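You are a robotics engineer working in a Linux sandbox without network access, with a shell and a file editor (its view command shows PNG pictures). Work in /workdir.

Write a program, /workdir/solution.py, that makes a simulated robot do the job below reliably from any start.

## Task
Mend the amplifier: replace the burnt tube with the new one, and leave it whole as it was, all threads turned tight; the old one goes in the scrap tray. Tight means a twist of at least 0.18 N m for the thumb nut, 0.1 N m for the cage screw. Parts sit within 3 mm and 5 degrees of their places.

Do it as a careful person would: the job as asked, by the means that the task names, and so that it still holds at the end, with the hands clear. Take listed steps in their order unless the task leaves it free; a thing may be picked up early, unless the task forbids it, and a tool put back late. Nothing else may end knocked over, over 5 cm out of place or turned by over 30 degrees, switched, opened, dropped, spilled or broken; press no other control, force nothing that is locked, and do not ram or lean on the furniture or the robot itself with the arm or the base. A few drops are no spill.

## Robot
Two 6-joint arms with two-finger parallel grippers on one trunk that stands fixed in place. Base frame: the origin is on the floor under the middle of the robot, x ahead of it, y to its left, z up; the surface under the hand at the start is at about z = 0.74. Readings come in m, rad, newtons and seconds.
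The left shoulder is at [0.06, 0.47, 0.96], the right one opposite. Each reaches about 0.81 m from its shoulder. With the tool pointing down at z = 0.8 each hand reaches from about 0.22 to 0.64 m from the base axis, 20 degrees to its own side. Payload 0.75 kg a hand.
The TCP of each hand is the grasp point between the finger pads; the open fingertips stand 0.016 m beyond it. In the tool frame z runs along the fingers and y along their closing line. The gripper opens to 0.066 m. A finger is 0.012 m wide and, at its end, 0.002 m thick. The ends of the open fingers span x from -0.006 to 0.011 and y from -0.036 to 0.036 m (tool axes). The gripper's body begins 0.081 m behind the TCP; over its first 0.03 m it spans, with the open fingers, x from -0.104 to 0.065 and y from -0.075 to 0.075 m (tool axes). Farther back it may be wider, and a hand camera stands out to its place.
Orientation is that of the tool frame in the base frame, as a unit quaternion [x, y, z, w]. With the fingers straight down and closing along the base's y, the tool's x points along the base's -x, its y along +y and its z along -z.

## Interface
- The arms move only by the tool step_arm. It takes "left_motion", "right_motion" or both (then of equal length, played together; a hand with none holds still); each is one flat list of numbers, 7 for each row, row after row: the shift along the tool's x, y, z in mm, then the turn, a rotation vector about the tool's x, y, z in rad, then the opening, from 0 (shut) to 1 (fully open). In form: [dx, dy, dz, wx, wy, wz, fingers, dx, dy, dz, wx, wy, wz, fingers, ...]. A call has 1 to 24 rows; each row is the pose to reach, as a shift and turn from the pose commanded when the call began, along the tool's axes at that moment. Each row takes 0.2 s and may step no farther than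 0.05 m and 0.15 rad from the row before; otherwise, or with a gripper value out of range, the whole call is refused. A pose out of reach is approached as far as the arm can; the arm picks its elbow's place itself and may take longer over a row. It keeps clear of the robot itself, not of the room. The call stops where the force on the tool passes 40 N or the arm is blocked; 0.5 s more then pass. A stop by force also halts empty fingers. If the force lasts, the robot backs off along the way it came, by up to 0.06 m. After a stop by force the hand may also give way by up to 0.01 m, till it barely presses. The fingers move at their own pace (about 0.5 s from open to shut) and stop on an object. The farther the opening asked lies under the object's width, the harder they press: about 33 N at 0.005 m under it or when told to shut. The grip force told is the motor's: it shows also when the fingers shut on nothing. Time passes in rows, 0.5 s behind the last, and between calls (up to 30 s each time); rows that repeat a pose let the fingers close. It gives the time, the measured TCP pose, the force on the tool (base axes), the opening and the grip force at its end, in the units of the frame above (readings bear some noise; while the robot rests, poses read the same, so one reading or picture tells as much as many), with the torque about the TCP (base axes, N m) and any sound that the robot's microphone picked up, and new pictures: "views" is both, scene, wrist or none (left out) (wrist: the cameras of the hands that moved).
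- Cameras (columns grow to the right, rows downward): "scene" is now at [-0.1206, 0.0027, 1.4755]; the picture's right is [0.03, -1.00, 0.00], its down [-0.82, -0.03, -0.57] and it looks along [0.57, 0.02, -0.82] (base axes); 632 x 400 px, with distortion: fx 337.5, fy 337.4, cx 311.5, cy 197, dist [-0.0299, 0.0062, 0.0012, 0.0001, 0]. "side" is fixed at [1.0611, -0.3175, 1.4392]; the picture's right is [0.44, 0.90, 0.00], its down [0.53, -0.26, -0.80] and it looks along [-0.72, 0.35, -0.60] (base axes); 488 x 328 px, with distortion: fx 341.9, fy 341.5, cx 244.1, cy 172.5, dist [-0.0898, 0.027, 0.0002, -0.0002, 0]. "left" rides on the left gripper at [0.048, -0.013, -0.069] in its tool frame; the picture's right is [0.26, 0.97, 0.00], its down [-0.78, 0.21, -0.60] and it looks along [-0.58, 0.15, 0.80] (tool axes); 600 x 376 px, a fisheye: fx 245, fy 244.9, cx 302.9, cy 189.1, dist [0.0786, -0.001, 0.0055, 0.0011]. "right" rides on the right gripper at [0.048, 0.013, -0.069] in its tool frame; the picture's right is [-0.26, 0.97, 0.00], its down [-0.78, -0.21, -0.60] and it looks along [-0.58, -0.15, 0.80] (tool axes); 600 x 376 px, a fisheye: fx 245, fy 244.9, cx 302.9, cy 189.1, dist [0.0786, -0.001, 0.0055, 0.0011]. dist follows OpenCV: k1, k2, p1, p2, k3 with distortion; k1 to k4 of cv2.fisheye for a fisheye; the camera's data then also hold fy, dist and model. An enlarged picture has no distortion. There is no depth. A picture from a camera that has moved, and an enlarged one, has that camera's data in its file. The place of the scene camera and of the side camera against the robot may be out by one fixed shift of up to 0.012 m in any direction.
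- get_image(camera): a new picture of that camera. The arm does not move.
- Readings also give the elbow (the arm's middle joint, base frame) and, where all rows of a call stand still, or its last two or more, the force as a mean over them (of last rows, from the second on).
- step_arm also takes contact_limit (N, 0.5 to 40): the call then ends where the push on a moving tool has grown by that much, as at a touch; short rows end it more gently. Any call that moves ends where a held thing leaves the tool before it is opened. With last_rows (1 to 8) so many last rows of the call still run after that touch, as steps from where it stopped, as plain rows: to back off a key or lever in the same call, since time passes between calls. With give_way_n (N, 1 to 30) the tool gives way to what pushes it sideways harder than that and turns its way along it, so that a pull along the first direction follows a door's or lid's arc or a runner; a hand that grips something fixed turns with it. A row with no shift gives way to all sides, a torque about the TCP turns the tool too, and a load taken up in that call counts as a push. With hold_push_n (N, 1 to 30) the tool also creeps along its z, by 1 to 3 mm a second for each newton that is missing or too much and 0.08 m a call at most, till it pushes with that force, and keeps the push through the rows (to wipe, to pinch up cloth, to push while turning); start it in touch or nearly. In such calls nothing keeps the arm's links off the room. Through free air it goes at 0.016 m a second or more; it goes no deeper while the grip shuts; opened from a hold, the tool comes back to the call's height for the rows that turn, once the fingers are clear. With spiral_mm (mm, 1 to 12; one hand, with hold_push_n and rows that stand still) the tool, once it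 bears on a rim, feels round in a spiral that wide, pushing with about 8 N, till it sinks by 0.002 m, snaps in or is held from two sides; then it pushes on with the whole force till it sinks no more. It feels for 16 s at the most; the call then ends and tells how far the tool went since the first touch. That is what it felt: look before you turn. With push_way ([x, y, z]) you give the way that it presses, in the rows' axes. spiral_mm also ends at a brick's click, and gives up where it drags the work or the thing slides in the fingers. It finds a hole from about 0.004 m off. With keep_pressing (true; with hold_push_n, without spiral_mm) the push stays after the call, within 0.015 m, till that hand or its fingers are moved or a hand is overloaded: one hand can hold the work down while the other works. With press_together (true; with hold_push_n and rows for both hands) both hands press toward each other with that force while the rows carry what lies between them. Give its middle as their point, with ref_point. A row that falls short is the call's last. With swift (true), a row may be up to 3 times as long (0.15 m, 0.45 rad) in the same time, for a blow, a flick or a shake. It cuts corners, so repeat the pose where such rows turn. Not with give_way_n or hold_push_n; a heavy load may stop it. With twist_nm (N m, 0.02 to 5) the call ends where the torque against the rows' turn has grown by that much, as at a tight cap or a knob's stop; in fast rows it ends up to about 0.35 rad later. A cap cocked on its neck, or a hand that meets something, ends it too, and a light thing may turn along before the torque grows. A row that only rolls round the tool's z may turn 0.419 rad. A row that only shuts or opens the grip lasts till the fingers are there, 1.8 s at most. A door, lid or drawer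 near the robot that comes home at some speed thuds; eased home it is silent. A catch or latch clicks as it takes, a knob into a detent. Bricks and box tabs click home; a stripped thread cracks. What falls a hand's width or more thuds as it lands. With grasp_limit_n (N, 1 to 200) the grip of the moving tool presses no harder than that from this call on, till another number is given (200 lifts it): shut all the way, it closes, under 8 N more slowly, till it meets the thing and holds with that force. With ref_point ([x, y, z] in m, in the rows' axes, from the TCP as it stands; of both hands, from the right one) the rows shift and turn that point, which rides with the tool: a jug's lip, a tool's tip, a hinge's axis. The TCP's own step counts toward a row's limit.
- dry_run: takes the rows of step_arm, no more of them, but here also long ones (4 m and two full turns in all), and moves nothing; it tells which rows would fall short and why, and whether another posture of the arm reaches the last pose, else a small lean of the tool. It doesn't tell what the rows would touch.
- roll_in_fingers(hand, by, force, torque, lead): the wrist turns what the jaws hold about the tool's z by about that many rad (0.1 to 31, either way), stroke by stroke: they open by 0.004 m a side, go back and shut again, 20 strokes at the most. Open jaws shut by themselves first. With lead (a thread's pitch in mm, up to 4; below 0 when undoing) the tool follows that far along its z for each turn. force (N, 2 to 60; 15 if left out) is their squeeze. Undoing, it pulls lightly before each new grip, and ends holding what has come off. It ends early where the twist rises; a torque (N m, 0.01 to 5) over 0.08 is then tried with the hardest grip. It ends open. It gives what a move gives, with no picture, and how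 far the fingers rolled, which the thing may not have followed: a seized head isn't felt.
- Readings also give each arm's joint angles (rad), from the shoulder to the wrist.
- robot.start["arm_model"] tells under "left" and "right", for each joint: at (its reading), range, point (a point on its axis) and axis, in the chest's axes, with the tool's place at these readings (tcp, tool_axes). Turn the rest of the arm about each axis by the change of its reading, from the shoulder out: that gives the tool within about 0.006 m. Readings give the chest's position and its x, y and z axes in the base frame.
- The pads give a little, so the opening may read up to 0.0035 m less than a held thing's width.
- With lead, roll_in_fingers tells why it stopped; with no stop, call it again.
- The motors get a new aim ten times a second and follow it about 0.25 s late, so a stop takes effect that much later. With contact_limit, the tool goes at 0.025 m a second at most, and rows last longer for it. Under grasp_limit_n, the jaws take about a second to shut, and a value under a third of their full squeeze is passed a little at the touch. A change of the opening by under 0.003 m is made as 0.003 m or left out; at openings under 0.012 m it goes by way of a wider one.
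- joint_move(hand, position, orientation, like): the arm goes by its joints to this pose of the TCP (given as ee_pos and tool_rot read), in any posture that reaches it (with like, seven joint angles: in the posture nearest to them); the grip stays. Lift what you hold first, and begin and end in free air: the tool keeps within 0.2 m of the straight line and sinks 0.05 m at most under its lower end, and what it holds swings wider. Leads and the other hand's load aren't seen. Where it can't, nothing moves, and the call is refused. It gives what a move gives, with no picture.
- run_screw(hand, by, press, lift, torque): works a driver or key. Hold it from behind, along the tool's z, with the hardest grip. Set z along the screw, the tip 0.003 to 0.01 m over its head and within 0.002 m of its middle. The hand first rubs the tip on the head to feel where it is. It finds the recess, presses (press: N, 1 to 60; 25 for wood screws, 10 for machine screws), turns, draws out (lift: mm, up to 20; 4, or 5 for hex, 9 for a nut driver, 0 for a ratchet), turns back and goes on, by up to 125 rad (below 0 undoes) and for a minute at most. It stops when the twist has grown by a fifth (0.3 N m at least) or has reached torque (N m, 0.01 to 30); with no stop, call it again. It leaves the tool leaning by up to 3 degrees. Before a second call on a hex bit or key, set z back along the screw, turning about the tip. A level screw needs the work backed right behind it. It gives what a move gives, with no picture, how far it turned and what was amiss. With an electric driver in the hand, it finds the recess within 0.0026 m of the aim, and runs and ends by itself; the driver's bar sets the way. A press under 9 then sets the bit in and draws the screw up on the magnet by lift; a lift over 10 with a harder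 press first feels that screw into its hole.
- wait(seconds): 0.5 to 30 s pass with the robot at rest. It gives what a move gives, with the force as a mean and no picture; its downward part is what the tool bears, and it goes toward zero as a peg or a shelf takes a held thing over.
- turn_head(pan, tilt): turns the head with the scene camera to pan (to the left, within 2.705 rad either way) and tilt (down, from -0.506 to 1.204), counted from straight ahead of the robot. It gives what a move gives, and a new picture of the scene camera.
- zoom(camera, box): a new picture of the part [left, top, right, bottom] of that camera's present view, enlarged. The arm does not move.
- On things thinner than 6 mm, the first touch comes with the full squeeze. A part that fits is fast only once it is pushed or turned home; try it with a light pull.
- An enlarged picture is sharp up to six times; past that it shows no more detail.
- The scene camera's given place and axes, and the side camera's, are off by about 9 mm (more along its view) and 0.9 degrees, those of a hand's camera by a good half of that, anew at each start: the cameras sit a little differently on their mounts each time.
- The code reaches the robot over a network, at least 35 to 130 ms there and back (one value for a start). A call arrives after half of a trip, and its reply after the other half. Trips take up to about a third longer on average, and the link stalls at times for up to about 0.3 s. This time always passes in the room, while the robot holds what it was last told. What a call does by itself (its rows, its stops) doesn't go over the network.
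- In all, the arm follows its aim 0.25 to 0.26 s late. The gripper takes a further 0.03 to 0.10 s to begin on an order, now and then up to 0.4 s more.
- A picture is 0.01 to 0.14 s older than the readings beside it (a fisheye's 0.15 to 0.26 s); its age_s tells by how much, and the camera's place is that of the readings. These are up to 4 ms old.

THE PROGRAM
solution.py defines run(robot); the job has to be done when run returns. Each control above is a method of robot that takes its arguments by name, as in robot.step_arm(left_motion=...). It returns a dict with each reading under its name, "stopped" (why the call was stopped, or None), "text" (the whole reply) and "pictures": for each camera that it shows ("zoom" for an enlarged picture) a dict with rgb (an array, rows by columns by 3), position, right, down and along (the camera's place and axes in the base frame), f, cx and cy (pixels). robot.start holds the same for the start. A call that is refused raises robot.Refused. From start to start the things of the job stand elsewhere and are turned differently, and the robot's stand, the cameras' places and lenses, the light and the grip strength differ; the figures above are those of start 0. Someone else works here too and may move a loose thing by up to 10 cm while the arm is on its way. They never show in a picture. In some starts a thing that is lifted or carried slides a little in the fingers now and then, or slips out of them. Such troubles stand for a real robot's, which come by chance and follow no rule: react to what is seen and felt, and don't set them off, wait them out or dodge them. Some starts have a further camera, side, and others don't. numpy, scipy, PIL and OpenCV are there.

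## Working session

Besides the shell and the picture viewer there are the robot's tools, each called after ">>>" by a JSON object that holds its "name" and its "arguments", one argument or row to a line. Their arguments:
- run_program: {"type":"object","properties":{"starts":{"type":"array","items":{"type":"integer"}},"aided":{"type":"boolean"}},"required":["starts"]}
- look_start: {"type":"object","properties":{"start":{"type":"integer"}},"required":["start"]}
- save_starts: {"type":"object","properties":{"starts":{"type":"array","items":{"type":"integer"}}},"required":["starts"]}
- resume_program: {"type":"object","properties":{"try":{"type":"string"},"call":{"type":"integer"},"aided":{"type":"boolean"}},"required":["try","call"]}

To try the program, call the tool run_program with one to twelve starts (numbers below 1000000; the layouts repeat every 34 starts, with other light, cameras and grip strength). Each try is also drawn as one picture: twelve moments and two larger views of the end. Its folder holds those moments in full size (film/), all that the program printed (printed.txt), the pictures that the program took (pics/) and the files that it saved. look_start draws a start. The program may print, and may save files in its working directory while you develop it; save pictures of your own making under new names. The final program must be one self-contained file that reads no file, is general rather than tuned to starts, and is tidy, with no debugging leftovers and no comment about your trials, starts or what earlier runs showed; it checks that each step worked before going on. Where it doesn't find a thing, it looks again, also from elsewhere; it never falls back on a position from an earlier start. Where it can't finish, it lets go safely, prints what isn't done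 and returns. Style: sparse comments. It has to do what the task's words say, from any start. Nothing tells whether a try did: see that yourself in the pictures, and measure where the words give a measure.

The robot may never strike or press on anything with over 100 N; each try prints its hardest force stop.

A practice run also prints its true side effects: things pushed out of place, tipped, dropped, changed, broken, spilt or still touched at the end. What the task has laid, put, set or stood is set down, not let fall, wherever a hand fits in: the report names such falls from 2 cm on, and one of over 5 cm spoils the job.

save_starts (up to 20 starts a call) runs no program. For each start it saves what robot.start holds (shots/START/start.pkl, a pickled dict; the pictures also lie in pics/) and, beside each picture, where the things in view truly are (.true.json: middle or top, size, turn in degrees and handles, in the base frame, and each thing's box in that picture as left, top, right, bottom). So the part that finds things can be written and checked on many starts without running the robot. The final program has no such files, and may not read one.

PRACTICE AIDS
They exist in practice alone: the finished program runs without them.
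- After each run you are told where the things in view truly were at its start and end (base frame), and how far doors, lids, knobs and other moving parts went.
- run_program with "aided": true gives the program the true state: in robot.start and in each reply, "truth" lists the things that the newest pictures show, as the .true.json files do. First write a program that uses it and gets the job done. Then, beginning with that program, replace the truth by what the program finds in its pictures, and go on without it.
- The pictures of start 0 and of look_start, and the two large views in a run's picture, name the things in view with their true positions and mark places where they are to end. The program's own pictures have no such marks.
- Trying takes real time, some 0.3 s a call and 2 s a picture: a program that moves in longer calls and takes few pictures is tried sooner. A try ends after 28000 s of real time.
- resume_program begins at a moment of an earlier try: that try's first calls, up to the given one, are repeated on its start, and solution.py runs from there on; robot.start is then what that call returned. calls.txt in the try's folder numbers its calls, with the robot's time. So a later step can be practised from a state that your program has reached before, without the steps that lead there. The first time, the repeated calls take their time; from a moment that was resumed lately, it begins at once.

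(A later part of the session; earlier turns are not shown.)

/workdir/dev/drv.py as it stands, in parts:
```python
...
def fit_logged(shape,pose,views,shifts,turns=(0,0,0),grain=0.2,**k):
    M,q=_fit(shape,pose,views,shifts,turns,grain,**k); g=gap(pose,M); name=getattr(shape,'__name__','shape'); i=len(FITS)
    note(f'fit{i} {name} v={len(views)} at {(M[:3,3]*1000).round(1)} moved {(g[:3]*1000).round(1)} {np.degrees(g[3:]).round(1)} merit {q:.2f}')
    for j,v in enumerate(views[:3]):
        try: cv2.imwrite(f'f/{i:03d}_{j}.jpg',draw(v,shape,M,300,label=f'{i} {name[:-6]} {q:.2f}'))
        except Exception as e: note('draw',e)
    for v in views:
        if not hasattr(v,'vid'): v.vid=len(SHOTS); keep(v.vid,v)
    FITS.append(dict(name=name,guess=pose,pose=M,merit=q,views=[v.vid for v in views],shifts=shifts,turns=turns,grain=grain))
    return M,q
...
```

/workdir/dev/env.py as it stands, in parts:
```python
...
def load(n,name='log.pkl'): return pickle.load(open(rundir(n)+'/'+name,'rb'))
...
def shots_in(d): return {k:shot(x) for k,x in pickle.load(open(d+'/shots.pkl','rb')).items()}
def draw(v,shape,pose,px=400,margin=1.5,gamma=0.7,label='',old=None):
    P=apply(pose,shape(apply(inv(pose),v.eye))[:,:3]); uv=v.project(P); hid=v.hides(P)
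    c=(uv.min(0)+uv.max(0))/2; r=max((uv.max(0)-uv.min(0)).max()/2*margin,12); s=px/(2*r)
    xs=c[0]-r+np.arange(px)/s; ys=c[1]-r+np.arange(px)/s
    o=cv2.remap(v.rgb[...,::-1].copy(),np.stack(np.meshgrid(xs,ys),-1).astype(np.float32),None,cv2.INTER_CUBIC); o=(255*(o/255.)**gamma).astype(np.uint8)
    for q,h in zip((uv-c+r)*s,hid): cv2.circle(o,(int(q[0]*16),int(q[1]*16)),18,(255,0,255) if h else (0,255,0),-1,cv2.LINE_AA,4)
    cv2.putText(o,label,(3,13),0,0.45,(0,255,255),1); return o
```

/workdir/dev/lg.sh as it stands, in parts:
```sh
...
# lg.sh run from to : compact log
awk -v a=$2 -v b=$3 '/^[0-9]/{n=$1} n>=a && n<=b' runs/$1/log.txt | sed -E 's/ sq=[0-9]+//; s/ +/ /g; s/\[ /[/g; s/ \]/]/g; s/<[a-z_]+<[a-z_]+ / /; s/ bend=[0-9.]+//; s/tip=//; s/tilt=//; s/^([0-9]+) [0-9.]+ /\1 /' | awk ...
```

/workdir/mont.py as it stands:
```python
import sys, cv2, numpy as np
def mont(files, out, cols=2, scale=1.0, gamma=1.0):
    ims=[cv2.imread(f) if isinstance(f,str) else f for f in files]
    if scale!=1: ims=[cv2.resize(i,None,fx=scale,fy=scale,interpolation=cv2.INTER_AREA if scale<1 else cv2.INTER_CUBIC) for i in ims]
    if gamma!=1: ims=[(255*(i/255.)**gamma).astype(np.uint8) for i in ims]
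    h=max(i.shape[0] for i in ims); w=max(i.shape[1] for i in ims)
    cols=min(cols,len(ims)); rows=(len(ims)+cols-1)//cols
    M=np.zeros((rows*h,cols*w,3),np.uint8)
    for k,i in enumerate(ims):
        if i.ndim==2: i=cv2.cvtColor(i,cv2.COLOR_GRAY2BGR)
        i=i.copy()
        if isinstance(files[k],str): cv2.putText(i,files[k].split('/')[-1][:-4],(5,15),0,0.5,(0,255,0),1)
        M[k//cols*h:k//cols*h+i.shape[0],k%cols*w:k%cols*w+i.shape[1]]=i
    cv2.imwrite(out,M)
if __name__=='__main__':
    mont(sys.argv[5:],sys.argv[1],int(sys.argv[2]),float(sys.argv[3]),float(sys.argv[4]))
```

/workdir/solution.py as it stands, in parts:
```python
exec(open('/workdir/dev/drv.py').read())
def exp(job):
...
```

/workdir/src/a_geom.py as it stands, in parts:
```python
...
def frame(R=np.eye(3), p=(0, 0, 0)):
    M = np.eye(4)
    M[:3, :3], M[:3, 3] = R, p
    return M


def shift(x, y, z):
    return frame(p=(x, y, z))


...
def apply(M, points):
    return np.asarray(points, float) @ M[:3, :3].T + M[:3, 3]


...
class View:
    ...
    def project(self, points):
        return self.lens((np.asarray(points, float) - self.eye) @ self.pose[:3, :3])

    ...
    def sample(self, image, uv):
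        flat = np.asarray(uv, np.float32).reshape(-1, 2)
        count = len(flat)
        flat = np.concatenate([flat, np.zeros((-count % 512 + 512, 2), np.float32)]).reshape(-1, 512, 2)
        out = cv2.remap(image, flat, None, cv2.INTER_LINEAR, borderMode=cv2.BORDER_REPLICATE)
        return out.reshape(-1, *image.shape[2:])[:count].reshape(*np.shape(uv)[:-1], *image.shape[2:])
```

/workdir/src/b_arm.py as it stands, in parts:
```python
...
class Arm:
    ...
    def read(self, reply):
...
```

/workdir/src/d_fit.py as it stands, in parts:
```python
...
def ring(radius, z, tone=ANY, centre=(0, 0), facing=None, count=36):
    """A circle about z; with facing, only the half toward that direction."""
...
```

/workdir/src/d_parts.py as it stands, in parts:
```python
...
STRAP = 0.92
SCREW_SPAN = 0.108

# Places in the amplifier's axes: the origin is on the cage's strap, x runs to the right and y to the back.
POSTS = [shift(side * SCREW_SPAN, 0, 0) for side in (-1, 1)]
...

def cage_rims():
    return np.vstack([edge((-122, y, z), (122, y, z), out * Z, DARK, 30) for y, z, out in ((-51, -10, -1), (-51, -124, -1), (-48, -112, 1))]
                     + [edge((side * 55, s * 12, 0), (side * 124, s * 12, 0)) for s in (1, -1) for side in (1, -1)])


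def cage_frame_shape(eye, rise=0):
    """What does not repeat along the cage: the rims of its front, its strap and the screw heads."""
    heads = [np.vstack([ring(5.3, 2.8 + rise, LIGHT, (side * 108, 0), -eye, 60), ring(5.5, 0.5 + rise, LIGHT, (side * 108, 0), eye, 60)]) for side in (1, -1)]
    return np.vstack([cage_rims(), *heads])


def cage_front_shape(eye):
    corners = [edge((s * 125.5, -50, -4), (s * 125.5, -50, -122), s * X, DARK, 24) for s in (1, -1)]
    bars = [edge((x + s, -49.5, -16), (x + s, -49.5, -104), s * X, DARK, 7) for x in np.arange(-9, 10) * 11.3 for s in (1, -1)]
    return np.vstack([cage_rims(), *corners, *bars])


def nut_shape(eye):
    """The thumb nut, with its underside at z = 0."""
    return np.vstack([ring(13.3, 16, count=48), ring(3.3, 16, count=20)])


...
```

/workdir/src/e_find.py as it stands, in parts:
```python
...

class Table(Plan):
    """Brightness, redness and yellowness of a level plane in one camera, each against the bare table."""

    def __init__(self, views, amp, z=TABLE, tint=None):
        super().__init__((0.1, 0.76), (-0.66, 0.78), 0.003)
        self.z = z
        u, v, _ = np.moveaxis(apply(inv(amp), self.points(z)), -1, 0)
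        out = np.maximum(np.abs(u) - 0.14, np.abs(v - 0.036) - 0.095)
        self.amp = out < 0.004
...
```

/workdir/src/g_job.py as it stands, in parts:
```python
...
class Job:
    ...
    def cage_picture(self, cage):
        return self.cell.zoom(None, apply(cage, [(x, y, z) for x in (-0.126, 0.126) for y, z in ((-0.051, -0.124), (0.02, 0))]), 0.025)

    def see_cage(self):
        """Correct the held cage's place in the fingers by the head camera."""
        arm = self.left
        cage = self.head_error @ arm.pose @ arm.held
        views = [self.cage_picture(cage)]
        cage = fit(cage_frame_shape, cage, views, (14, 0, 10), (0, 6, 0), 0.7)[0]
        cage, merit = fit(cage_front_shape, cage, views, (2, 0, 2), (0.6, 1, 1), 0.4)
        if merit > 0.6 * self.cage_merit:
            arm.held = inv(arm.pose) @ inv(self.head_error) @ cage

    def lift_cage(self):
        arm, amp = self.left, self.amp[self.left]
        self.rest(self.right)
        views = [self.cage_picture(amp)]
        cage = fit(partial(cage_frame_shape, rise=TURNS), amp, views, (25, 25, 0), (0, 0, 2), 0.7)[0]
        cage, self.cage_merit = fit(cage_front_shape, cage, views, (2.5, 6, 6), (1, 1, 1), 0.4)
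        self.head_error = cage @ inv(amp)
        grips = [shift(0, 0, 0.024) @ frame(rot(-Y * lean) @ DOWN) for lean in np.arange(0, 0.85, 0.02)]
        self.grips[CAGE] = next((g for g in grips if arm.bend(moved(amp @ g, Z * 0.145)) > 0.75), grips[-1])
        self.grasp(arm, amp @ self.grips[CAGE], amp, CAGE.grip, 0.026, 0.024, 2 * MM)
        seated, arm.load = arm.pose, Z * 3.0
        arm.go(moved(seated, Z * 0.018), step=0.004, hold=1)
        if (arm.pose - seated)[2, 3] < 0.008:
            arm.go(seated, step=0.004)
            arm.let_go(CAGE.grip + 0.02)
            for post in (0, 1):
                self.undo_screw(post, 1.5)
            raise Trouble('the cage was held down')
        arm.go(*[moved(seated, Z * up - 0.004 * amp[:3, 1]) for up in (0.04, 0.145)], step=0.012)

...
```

```bash
cd /workdir; python - <<'EOF'
def sub(f,a,b,n=1):
    s=open(f).read(); assert s.count(a)>=1,(f,a); open(f,'w').write(s.replace(a,b,n))
f='src/d_parts.py'
s=open(f).read(); i=s.index("def cage_rims"); j=s.index("def nut_shape")
old=open('old/src_053/d_parts.py').read(); a=old.index("def cage_frame_shape"); b=old.index("def nut_shape")
open(f,'w').write(s[:i]+old[a:b].replace("* 11.3 for","* BARS for")+s[j:])
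sub(f,"SCREW_SPAN = 0.108\n","SCREW_SPAN = 0.108\nBARS = 11.3  # mm between the cage's bars\n")
sub('src/e_find.py','''class Table(Plan):''','''def fit_cage(cage, view, coarse, fine, rise=0.0):
    """The cage in a picture of its front; the bars repeat, so the bright screw heads tell which is which."""
    cage = fit(cage_frame_shape, cage, [view], *coarse, 0.7)[0]
    cage = fit(cage_front_shape, cage, [view], (BARS / 2, 0, 2), (0, 1, 0), 0.6)[0]
    heads = np.vstack([apply(post, ring(radius, 3)[:, :3] + Z * rise) for post in POSTS for radius in (2, 4)])
    cage = max((cage @ shift(k * BARS * MM, 0, 0) for k in (0, -1, 1)), key=lambda M: view.sample(view.grey, view.project(apply(M, heads))).mean())
    return fit(cage_front_shape, cage, [view], *fine, 0.4)


class Table(Plan):''')
f='src/g_job.py'
sub(f,'''        views = [self.cage_picture(cage)]
        cage = fit(cage_frame_shape, cage, views, (14, 0, 10), (0, 6, 0), 0.7)[0]
        cage, merit = fit(cage_front_shape, cage, views, (2, 0, 2), (0.6, 1, 1), 0.4)
''','''        cage, merit = fit_cage(cage, self.cage_picture(cage), ((14, 0, 10), (0, 6, 0)), ((2, 0, 2), (0.6, 1, 1)))
''')
sub(f,'''        views = [self.cage_picture(amp)]
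        cage = fit(partial(cage_frame_shape, rise=TURNS), amp, views, (25, 25, 0), (0, 0, 2), 0.7)[0]
        cage, self.cage_merit = fit(cage_front_shape, cage, views, (2.5, 6, 6), (1, 1, 1), 0.4)
''','''        cage, self.cage_merit = fit_cage(amp, self.cage_picture(amp), ((25, 25, 0), (0, 0, 2)), ((2.5, 6, 6), (1, 1, 1)), TURNS * PITCH)
''')
EOF
cat > dev/cg.py <<'EOF'
exec(open('/workdir/dev/env.py').read())
rng=np.random.default_rng(1); ims=[]
for d in sys.argv[1:]:
    S=shots_in(d); F=pickle.load(open(d+'/fits.pkl','rb'))
    for i,f in enumerate(F):
        if f['name']=='cage_front_shape' and f['grain']==0.4:
            g=F[i-1] if F[i-1]['name']=='cage_frame_shape' else F[i-2]; v=S[g['views'][0]]; first=g['shifts'][0]>20; out=[]
            for k in range(5):
                if first: M=g['guess']@shift(*rng.uniform(-4,4,2)*MM,0); N,r=fit_cage(M,v,((25,25,0),(0,0,2)),((2.5,6,6),(1,1,1)),0.006)
                else: M=f['pose']@frame(rot(Y*rng.uniform(-.04,.04)),(rng.uniform(-5,5)*MM+(0.006 if '054_start106' in d and i<135 else 0),0,rng.uniform(-3,3)*MM)); N,r=fit_cage(M,v,((14,0,10),(0,6,0)),((2,0,2),(.6,1,1)))
                out.append([*apply(inv(f['pose']),N[:3,3])*1000,r])
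            heads=np.vstack([apply(post,ring(radius,3)[:,:3]+Z*0.006*first) for post in POSTS for radius in (2,4)])
            out=np.array(out); print(d[5:],i,'REF' if first else '',out[:,0].round(1),out[:,1:3].mean(0).round(1),out[:,3].mean().round(2),'was',round(f['merit'],2),[int(v.sample(v.grey,v.project(apply(N@shift(k*0.0113,0,0),heads))).mean()) for k in (-1,0,1)])
            ims.append(draw(v,cage_frame_shape,N,520,1.15,0.5,f'{d[-3:]} {i}'))
pickle.dump(ims,open('/tmp/ims.pkl','wb'))
EOF
python dev/cg.py runs/054_start1{03,06,11,13,17,23} runs/053_start68
```

```text
054_start103 15 REF [0.1 0.1 0.1 0.  0. ] [-0.2  0.2] 0.71 was 0.71 [88, 153, 85]
054_start106 15 REF [13.4 13.5 12.8 13.5 11.4] [ 1.7 -2.3] 0.56 was 0.59 [82, 78, 117]
054_start106 124  [0.2 0.2 0.2 0.3 0.2] [0.  0.2] 0.54 was 0.54 [78, 106, 92]
054_start106 126  [ 9.9  9.8  9.9 10.   9.9] [0.  0.5] 0.51 was 0.42 [81, 111, 92]
054_start106 128  [9.2 9.3 9.2 9.1 9.1] [ 0.  -0.5] 0.54 was 0.47 [73, 114, 83]
054_start106 130  [9.4 9.4 9.4 9.4 9.4] [0. 0.] 0.54 was 0.48 [77, 116, 86]
054_start106 132  [10.3 10.3 10.4 10.3 10.3] [0.  0.1] 0.54 was 0.51 [78, 117, 86]
054_start106 134  [10.1 10.2 10.2 10.2 10.2] [ 0.  -0.2] 0.53 was 0.5 [78, 120, 91]
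054_start106 136  [-0.1 -0.2 -0.1 -0.1 -0.1] [-0.   0.7] 0.56 was 0.55 [75, 98, 98]
054_start106 138  [-0.7 -0.6 -0.7 -0.6 -0.6] [ 0.  -0.1] 0.53 was 0.51 [81, 109, 93]
054_start106 140  [-0.1 -0.1 -0.  -0.1  0. ] [ 0.  -0.3] 0.55 was 0.55 [82, 117, 94]
054_start111 15 REF [-0.2 -0.3 -0.1 -0.1 -0.2] [ 0.2 -0.1] 0.7 was 0.7 [71, 133, 67]
054_start111 93  [-0.   0.1  0.1  0.1  0.1] [0.  0.2] 0.65 was 0.65 [75, 113, 72]
054_start111 95  [0.1 0.1 0.1 0.1 0.1] [-0.   0.2] 0.67 was 0.67 [74, 111, 71]
054_start111 97  [-0.1 -0.  -0.  -0.   0. ] [0.  0.1] 0.63 was 0.63 [75, 123, 73]
054_start113 15 REF [0.1 0.1 0.1 0.  0.1] [-0.  -0.1] 0.69 was 0.69 [77, 145, 76]
054_start117 15 REF [-0.   0.   0.   0.   0.2] [ 0. -0.] 0.64 was 0.64 [65, 120, 64]
054_start123 15 REF [-0.1 -0.2 -0.1 -0.2 -0.2] [ 0.2 -0.2] 0.74 was 0.74 [103, 177, 100]
053_start68 17  [0.3 0.4 0.4 0.3 0.4] [0.  0.1] 0.68 was 0.67 [77, 126, 80]
053_start68 19  [0.  0.  0.1 0.  0.1] [0. 0.] 0.7 was 0.7 [75, 130, 78]
053_start68 21  [ 0.   0.   0.  -0.   0.1] [0.  0.1] 0.69 was 0.69 [78, 136, 80]
```

```bash
cd /workdir; cat > dev/cg2.py <<'EOF'
exec(open('/workdir/dev/env.py').read())
for d in sys.argv[1:]:
    S=shots_in(d); F=pickle.load(open(d+'/fits.pkl','rb'))
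    for i,f in enumerate(F):
        if f['name']=='cage_front_shape' and f['grain']==0.4:
            g=F[i-1] if F[i-1]['name']=='cage_frame_shape' else F[i-2]; v=S[g['views'][0]]; first=g['shifts'][0]>20; rise=0.006*first
            N=f['pose']@shift(0.01 if '054_start106' in d and 125<i<135 else 0,0,0); A=[];B=[]
            for k in range(-2,3):
                M=N@shift(k*0.0113,0,0); a=b=0
                for post in POSTS:
                    P=M@post; eye=apply(inv(P),v.eye); L=lambda pts: np.log(v.sample(v.grey,v.project(apply(P,pts)))+14)
                    a+=L(np.vstack([ring(r,3+rise/MM)[:,:3] for r in (2,4)])).mean()-np.percentile(L(ring(9.5,0,facing=eye)[:,:3]),75)
                    b+=fit(lambda eye: ring(5,3,LIGHT),P@shift(0,0,rise),[v],(3,3,0),grain=0.5)[1]
                A.append(a);B.append(b)
            print(d[5:],i,np.round(A,2),np.round(B,2))
EOF
python dev/cg2.py runs/054_start1{03,06,11,13,17,23} runs/053_start68
```

```text
054_start103 15 [-0.03 -0.11  0.83 -0.35 -0.34] [0.25 0.36 1.48 0.44 0.35]
054_start106 15 [-0.43  0.36  0.57 -0.02  0.08] [0.54 0.71 1.46 0.59 0.34]
054_start106 124 [-0.83  0.11  0.57 -0.09 -0.04] [0.28 0.36 1.13 0.27 0.19]
054_start106 126 [ 0.02  0.11  0.62 -0.08  0.02] [0.1  0.28 1.61 0.19 0.23]
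054_start106 128 [-0.27  0.08  0.83 -0.11  0.01] [0.29 0.28 1.61 0.27 0.39]
054_start106 130 [-0.09  0.05  0.82 -0.23  0.01] [0.4  0.37 1.61 0.26 0.34]
054_start106 132 [ 0.05  0.01  0.76 -0.13  0.01] [0.42 0.36 1.6  0.27 0.37]
054_start106 134 [-0.05  0.03  0.78 -0.4   0.  ] [0.4  0.46 1.6  0.25 0.35]
054_start106 136 [-1.21  0.03  0.47  0.1  -0.02] [0.23 0.26 1.56 0.16 0.24]
054_start106 138 [-0.33  0.06  0.55 -0.21  0.02] [0.31 0.33 1.61 0.16 0.21]
054_start106 140 [-0.77  0.03  0.56 -0.21  0.06] [0.11 0.33 1.62 0.26 0.36]
054_start111 15 [-0.16 -0.29  0.89 -0.73 -0.25] [0.35 0.45 1.62 0.47 0.45]
054_start111 93 [-0.   -0.07  0.64 -0.16  0.04] [0.41 0.3  1.57 0.44 0.25]
054_start111 95 [-0.   -0.31  0.64 -0.37 -0.06] [0.19 0.25 1.66 0.33 0.41]
054_start111 97 [ 0.03 -0.12  0.73 -0.31  0.01] [0.21 0.31 1.65 0.28 0.23]
054_start113 15 [-0.11 -0.18  0.98 -0.23 -0.05] [0.46 0.37 1.49 0.51 0.33]
054_start117 15 [-0.12 -0.06  1.19 -1.04 -0.96] [0.32 0.38 1.55 0.45 0.56]
054_start123 15 [-0.   -0.01  0.97 -0.09 -0.04] [0.29 0.42 1.65 0.31 0.32]
053_start68 17 [ 0.12  0.11  0.88 -0.02 -0.01] [0.21 0.36 1.55 0.25 0.28]
053_start68 19 [-0.59  0.07  0.95 -0.06 -0.01] [0.25 0.39 1.63 0.14 0.15]
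053_start68 21 [-0.06  0.12  0.97 -0.05 -0.02] [0.4  0.36 1.63 0.15 0.16]
```

```bash
cd /workdir; python - <<'EOF'
def sub(f,a,b,n=1):
    s=open(f).read(); assert s.count(a)>=1,(f,a); open(f,'w').write(s.replace(a,b,n))
sub('src/e_find.py','''    heads = np.vstack([apply(post, ring(radius, 3)[:, :3] + Z * rise) for post in POSTS for radius in (2, 4)])
    cage = max((cage @ shift(k * BARS * MM, 0, 0) for k in (0, -1, 1)), key=lambda M: view.sample(view.grey, view.project(apply(M, heads))).mean())
''','''    heads = lambda M: sum(fit(lambda eye: ring(5, 3 + rise / MM, LIGHT), M @ post, [view], (3, 3, 0), grain=0.5)[1] for post in POSTS)
    cage = max((cage @ shift(k * BARS * MM, 0, 0) for k in range(-2, 3)), key=heads)
''')
sub('dev/drv.py',"g=gap(pose,M); name=getattr(shape,'__name__','shape'); i=len(FITS)","g=gap(pose,M); name=getattr(shape,'__name__','shape'); i=len(FITS)\n    if name=='<lambda>': return M,q")
EOF
python dev/cg.py runs/054_start106 | head -3; grep -n "TROUBLE" runs/054_start117/log.txt; sed -n '505,570p' runs/054_start117/log.txt | grep -v "zoom zoom" | sed -E 's/ sq=[0-9]+//; s/ +/ /g; s/<[a-z_]+<[a-z_]+ / /' | cut -c1-150 | tail -42
```

```text
054_start106 15 REF [1.7 1.8 1.  1.3 0.3] [ 1.6 -1.7] 0.6 was 0.59 [71, 84, 79]
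054_start106 124  [0.2 0.2 0.2 0.2 0.2] [-0.   0.2] 0.54 was 0.54 [78, 106, 93]
054_start106 126  [9.9 9.8 9.9 9.8 9.9] [0.  0.6] 0.51 was 0.42 [81, 112, 92]
540:# TROUBLE the key line of the tube is not in sight
594:# TROUBLE the key line of the tube is not in sight
654:# TROUBLE the key line of the tube is not in sight
764:# TROUBLE the key line of the tube is not in sight
# miss [ 0.2 0.7 -0.6] bias [-0.5 0.2 0.5]
337 635.0 l set_grip n=1 tip=[ 277.8 36.8 1030.7] tilt=[ 0.8 -41.1] q6=2.089 bend=1.63 w=24.4 F=[-2.7 3.2 1.5] 
338 635.9 r set_grip n=1 tip=[278.5 12.1 992.8] tilt=[-0.2 40.1] q6=2.080 bend=1.52 w=66.0 F=[2.2 2.3 4. ] 
339 637.5 r go n=5 tip=[ 278.1 -19.5 1023.9] tilt=[-0.4 39.9] q6=2.099 bend=1.55 w=66.0 F=[ 8.3 12.8 -0.7] 
340 638.9 l roll n=4 tip=[ 278.5 36.9 1029.1] tilt=[ 0.7 -41. ] q6=2.612 bend=1.63 w=24.4 F=[-0.9 0.1 3.6] 
# fit97 tube_foot_shape v=1 at [ 279.8 2.5 1001.1] moved [-0.9 -0.4 2.1] [-0. 0.3 -0.3] merit 0.44
342 640.5 l roll n=5 tip=[ 278.8 37.6 1028.1] tilt=[ 0.8 -40.9] q6=1.582 bend=1.63 w=24.4 F=[ 0. -0.1 2.9] 
# fit98 tube_foot_shape v=1 at [278.6 5.3 995.8] moved [ 0.2 1.8 -2.3] [-0. 0.2 -0.2] merit 0.43
344 642.2 l roll n=5 tip=[ 279. 37.7 1027.9] tilt=[ 0.8 -40.9] q6=0.532 bend=1.63 w=24.4 F=[-4.7 1.2 0.9] 
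# fit99 tube_foot_shape v=1 at [280.1 4.2 998.4] moved [ 3.2 -0.8 2. ] [ 0.1 -0.4 0.4] merit 0.46
346 643.9 l roll n=5 tip=[ 279.1 37.6 1027.9] tilt=[ 0.7 -41. ] q6=-0.524 bend=1.63 w=24.4 F=[-1.5 3.1 2.5] 
# fit100 tube_foot_shape v=1 at [281.5 4.8 997.7] moved [ 3.5 -1.9 3. ] [ 0.2 -1. 1. ] merit 0.46
348 645.5 l roll n=5 tip=[ 279.3 37.6 1027.5] tilt=[ 0.7 -40.9] q6=-1.566 bend=1.63 w=24.4 F=[-5.2 5.1 -0.4] 
# fit101 tube_foot_shape v=1 at [282.3 4.6 998. ] moved [ 1.4 -2.4 4. ] [ 0.1 -0.7 0.7] merit 0.45
350 647.2 l roll n=5 tip=[ 279.1 37.5 1027.4] tilt=[ 0.6 -40.9] q6=-2.616 bend=1.63 w=24.4 F=[-2.8 3.4 1. ] 
# fit102 tube_foot_shape v=1 at [281.5 3.8 998.6] moved [-0.7 -1.6 3.2] [-0. 0.2 -0.2] merit 0.46
# TROUBLE the key line of the tube is not in sight
352 648.1 r set_grip n=1 tip=[ 277.9 -21.2 1024.3] tilt=[-0.4 39.9] q6=2.100 bend=1.55 w=66.0 F=[ 5.4 7.4 -1. ] 
353 649.5 r go n=4 tip=[ 277.8 -48.3 1051.8] tilt=[-0.4 40. ] q6=2.107 bend=1.57 w=66.0 F=[ 8. 12.2 1. ] 
354 655.1 l go n=24 tip=[ 279.5 34. 1026.6] tilt=[ 0.2 -40.5] q6=0.241 bend=1.61 w=24.4 F=[-4.7 5.6 0.1] 
355 659.0 l go n=17 tip=[ 279.7 34.1 1028.6] tilt=[ -0. -40.2] q6=2.149 bend=1.59 w=24.4 F=[-9.1 10.4 -3.6] 
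356 659.8 r set_grip n=1 tip=[ 277.6 -50.1 1051.8] tilt=[-0.4 39.9] q6=2.108 bend=1.58 w=66.0 F=[ 5.7 7.2 -1.1] 
357 661.0 r go n=3 tip=[ 279.9 -41.5 1047.1] tilt=[ 0. 40.5] q6=2.088 bend=1.57 w=66.0 F=[-6.9 -9.9 -2.8] 
# fit103 tube_foot_shape v=1 at [280. -3.4 995.3] moved [-0.2 -3.8 -2.9] [-0.1 0.7 -0.7] merit 0.60
359 662.5 r go n=4 tip=[ 280.8 -19.5 1021.9] tilt=[ 0.2 40.8] q6=2.075 bend=1.57 w=66.0 F=[ 0.9 -2.1 4.2] 
# fit104 tube_foot_shape v=2 at [279.9 -3.6 996.2] moved [-0.1 -0.2 0.9] [ 0. -0. 0.] merit 0.57
361 663.8 r go n=3 tip=[279.9 8.3 993.1] tilt=[-0.1 40.6] q6=2.067 bend=1.54 w=66.0 F=[ -6.8 -10.7 -0.2] 
362 665.6 r place n=6 tip=[279.5 9.4 992.4] tilt=[-0.1 40.7] q6=2.060 bend=1.54 w=66.0 F=[1.1 1.8 6.3] 
# miss [ 0.5 -0.3 0.6] bias [ 0.2 -0.1 0.3]
363 667.1 r set_grip n=1 tip=[280.2 9.1 991.7] tilt=[-0. 40.7] q6=2.056 bend=1.54 w=31.2 F=[-2.7 -1. 3.8] 
364 668.1 l set_grip n=1 tip=[ 279.7 32.6 1029.9] tilt=[ -0.1 -40.3] q6=2.149 bend=1.59 w=66.0 F=[-4.5 6.3 -1.6] 
365 669.7 l go n=5 tip=[ 279.8 66.7 1063.5] tilt=[ -0.3 -40.2] q6=2.164 bend=1.60 w=66.0 F=[ 8.9 -11.5 0.9] 
366 674.2 l go n=20 tip=[ 300.3 378.5 1043.8] tilt=[0. 0.] q6=-0.107 bend=1.72 w=66.0 F=[ 8.3 -4.4 3.4] 
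367 676.0 r go n=6 tip=[279.9 11.8 995.3] tilt=[-0.2 40.4] q6=2.075 bend=1.51 w=31.2 F=[2.2 0.7 6.4] 
368 676.8 l set_grip n=1 tip=[ 300.3 379.7 1043.2] tilt=[-0.1 0.2] q6=-0.111 bend=1.72 w=66.0 F=[ 7.2 -3.7 2.9] 
369 680.2 l go n=14 tip=[ 281.5 63.5 1063.1] tilt=[ -0.4 -40.5] q6=-0.976 bend=1.59 w=66.0 F=[-8.5 10.8 -3.8] 
370 681.6 l roll n=4 tip=[ 281.6 60.4 1064.3] tilt=[ -0.3 -40.5] q6=-2.092 bend=1.58 w=66.0 F=[-6. 7.4 -3.6] 
372 683.6 l roll n=7 tip=[ 281.1 59.1 1065.7] tilt=[ -0.3 -40.7] q6=-0.010 bend=1.58 w=66.0 F=[-5.8 6. -2. ] 
374 685.7 l roll n=7 tip=[ 281.2 58.4 1065.9] tilt=[ -0.2 -40.8] q6=2.091 bend=1.58 w=66.0 F=[-0.6 1.2 0.8] 
# fit105 tube_shape v=3 at [ 279.9 1.6 1000. ] moved [-0. 2.6 0.2] [-0.9 -0.9 1. ] merit 0.59
376 686.6 l roll n=1 tip=[ 281.3 58.4 1065.8] tilt=[ -0.2 -40.8] q6=2.080 bend=1.58 w=66.0 F=[-5.3 3.1 -1.3] 
377 687.7 l go n=3 tip=[ 280. 37.3 1029.8] tilt=[ 1.2 -41.3] q6=2.077 bend=1.63 w=66.0 F=[ 2.7 -0.2 7.1] 
```

```bash
cd /workdir; rm -f v/a.png; python - <<'EOF'
exec(open('/workdir/dev/env.py').read())
ims=[]
for d,idx in (('runs/054_start117',range(97,103)),('runs/054_start123',None)):
    S=shots_in(d); F=pickle.load(open(d+'/fits.pkl','rb'))
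    idx=idx or [i for i,f in enumerate(F) if f['name']=='tube_foot_shape'][-6:]
    ims.append(np.hstack([draw(S[F[i]['views'][0]],tube_foot_shape,F[i]['pose'],260,1.2,0.6,str(i)) for i in idx]))
cv2.imwrite('v/a.png',np.vstack(ims))
EOF
```

```text
(no output)
```

View /workdir/v/a.png

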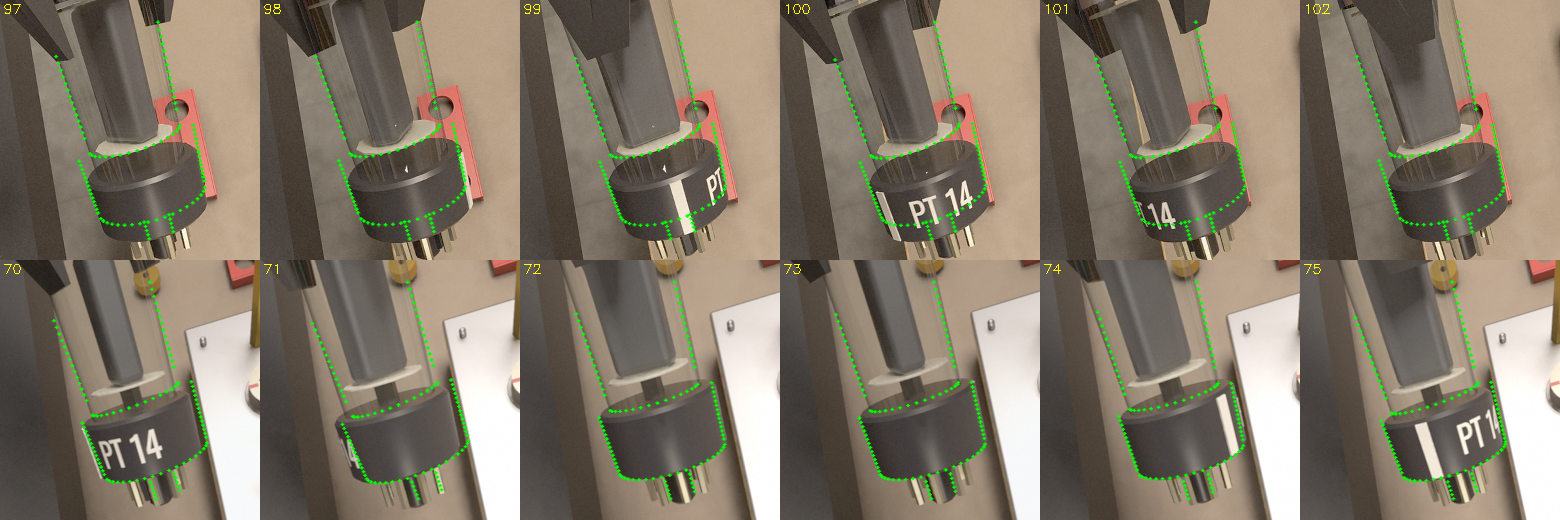

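```bash
cd /workdir; rm -f v/a.png; python - <<'EOF'
exec(open('/workdir/dev/env.py').read())
d='runs/054_start117'; S=shots_in(d); F=pickle.load(open(d+'/fits.pkl','rb')); ims=[]
for i in (97,99,101):
    f=F[i]; v=S[f['views'][0]]; out=[]
    for dz in range(-14,5,2):
        M,q=fit(tube_foot_shape,f['guess']@shift(0,0,dz*MM),[v],(6,3,1),(0,5,0),0.3); out.append((q,M))
    print(i,[round(q,2) for q,M in out]); q,M=max(out[:6],key=lambda o:o[0]); print(apply(inv(f['guess']),M[:3,3])*1000, apply(inv(M),v.eye)*1000)
    ims.append(draw(v,tube_foot_shape,M,400,1.2,0.6,str(i)))
f=F[96]; print(f['name'],f['merit'],(f['pose']-f['guess'])[:3,3]*1000)
ims.append(draw(S[f['views'][0]],tube_shape,f['pose'],400,1.2,0.6,'96'))
cv2.imwrite('v/a.png',np.hstack(ims))
EOF
```

```text
97 [0.26, 0.35, 0.48, 0.49, 0.59, 0.57, 0.54, 0.43, 0.44, 0.38]
[ 1.381   0.5595 -4.9219] [ -0.4967 124.0792  54.5579]
99 [0.29, 0.33, 0.49, 0.5, 0.58, 0.58, 0.57, 0.46, 0.46, 0.43]
[-2.9993  0.9269 -4.9572] [  2.5623 127.551   54.9745]
101 [0.33, 0.34, 0.44, 0.48, 0.55, 0.57, 0.39, 0.4, 0.44, 0.34]
[-1.1761  4.643  -4.3223] [  0.1927 126.8448  54.3748]
tube_shape 0.595329027773166 [-0.7036  3.3235  0.7256]
```

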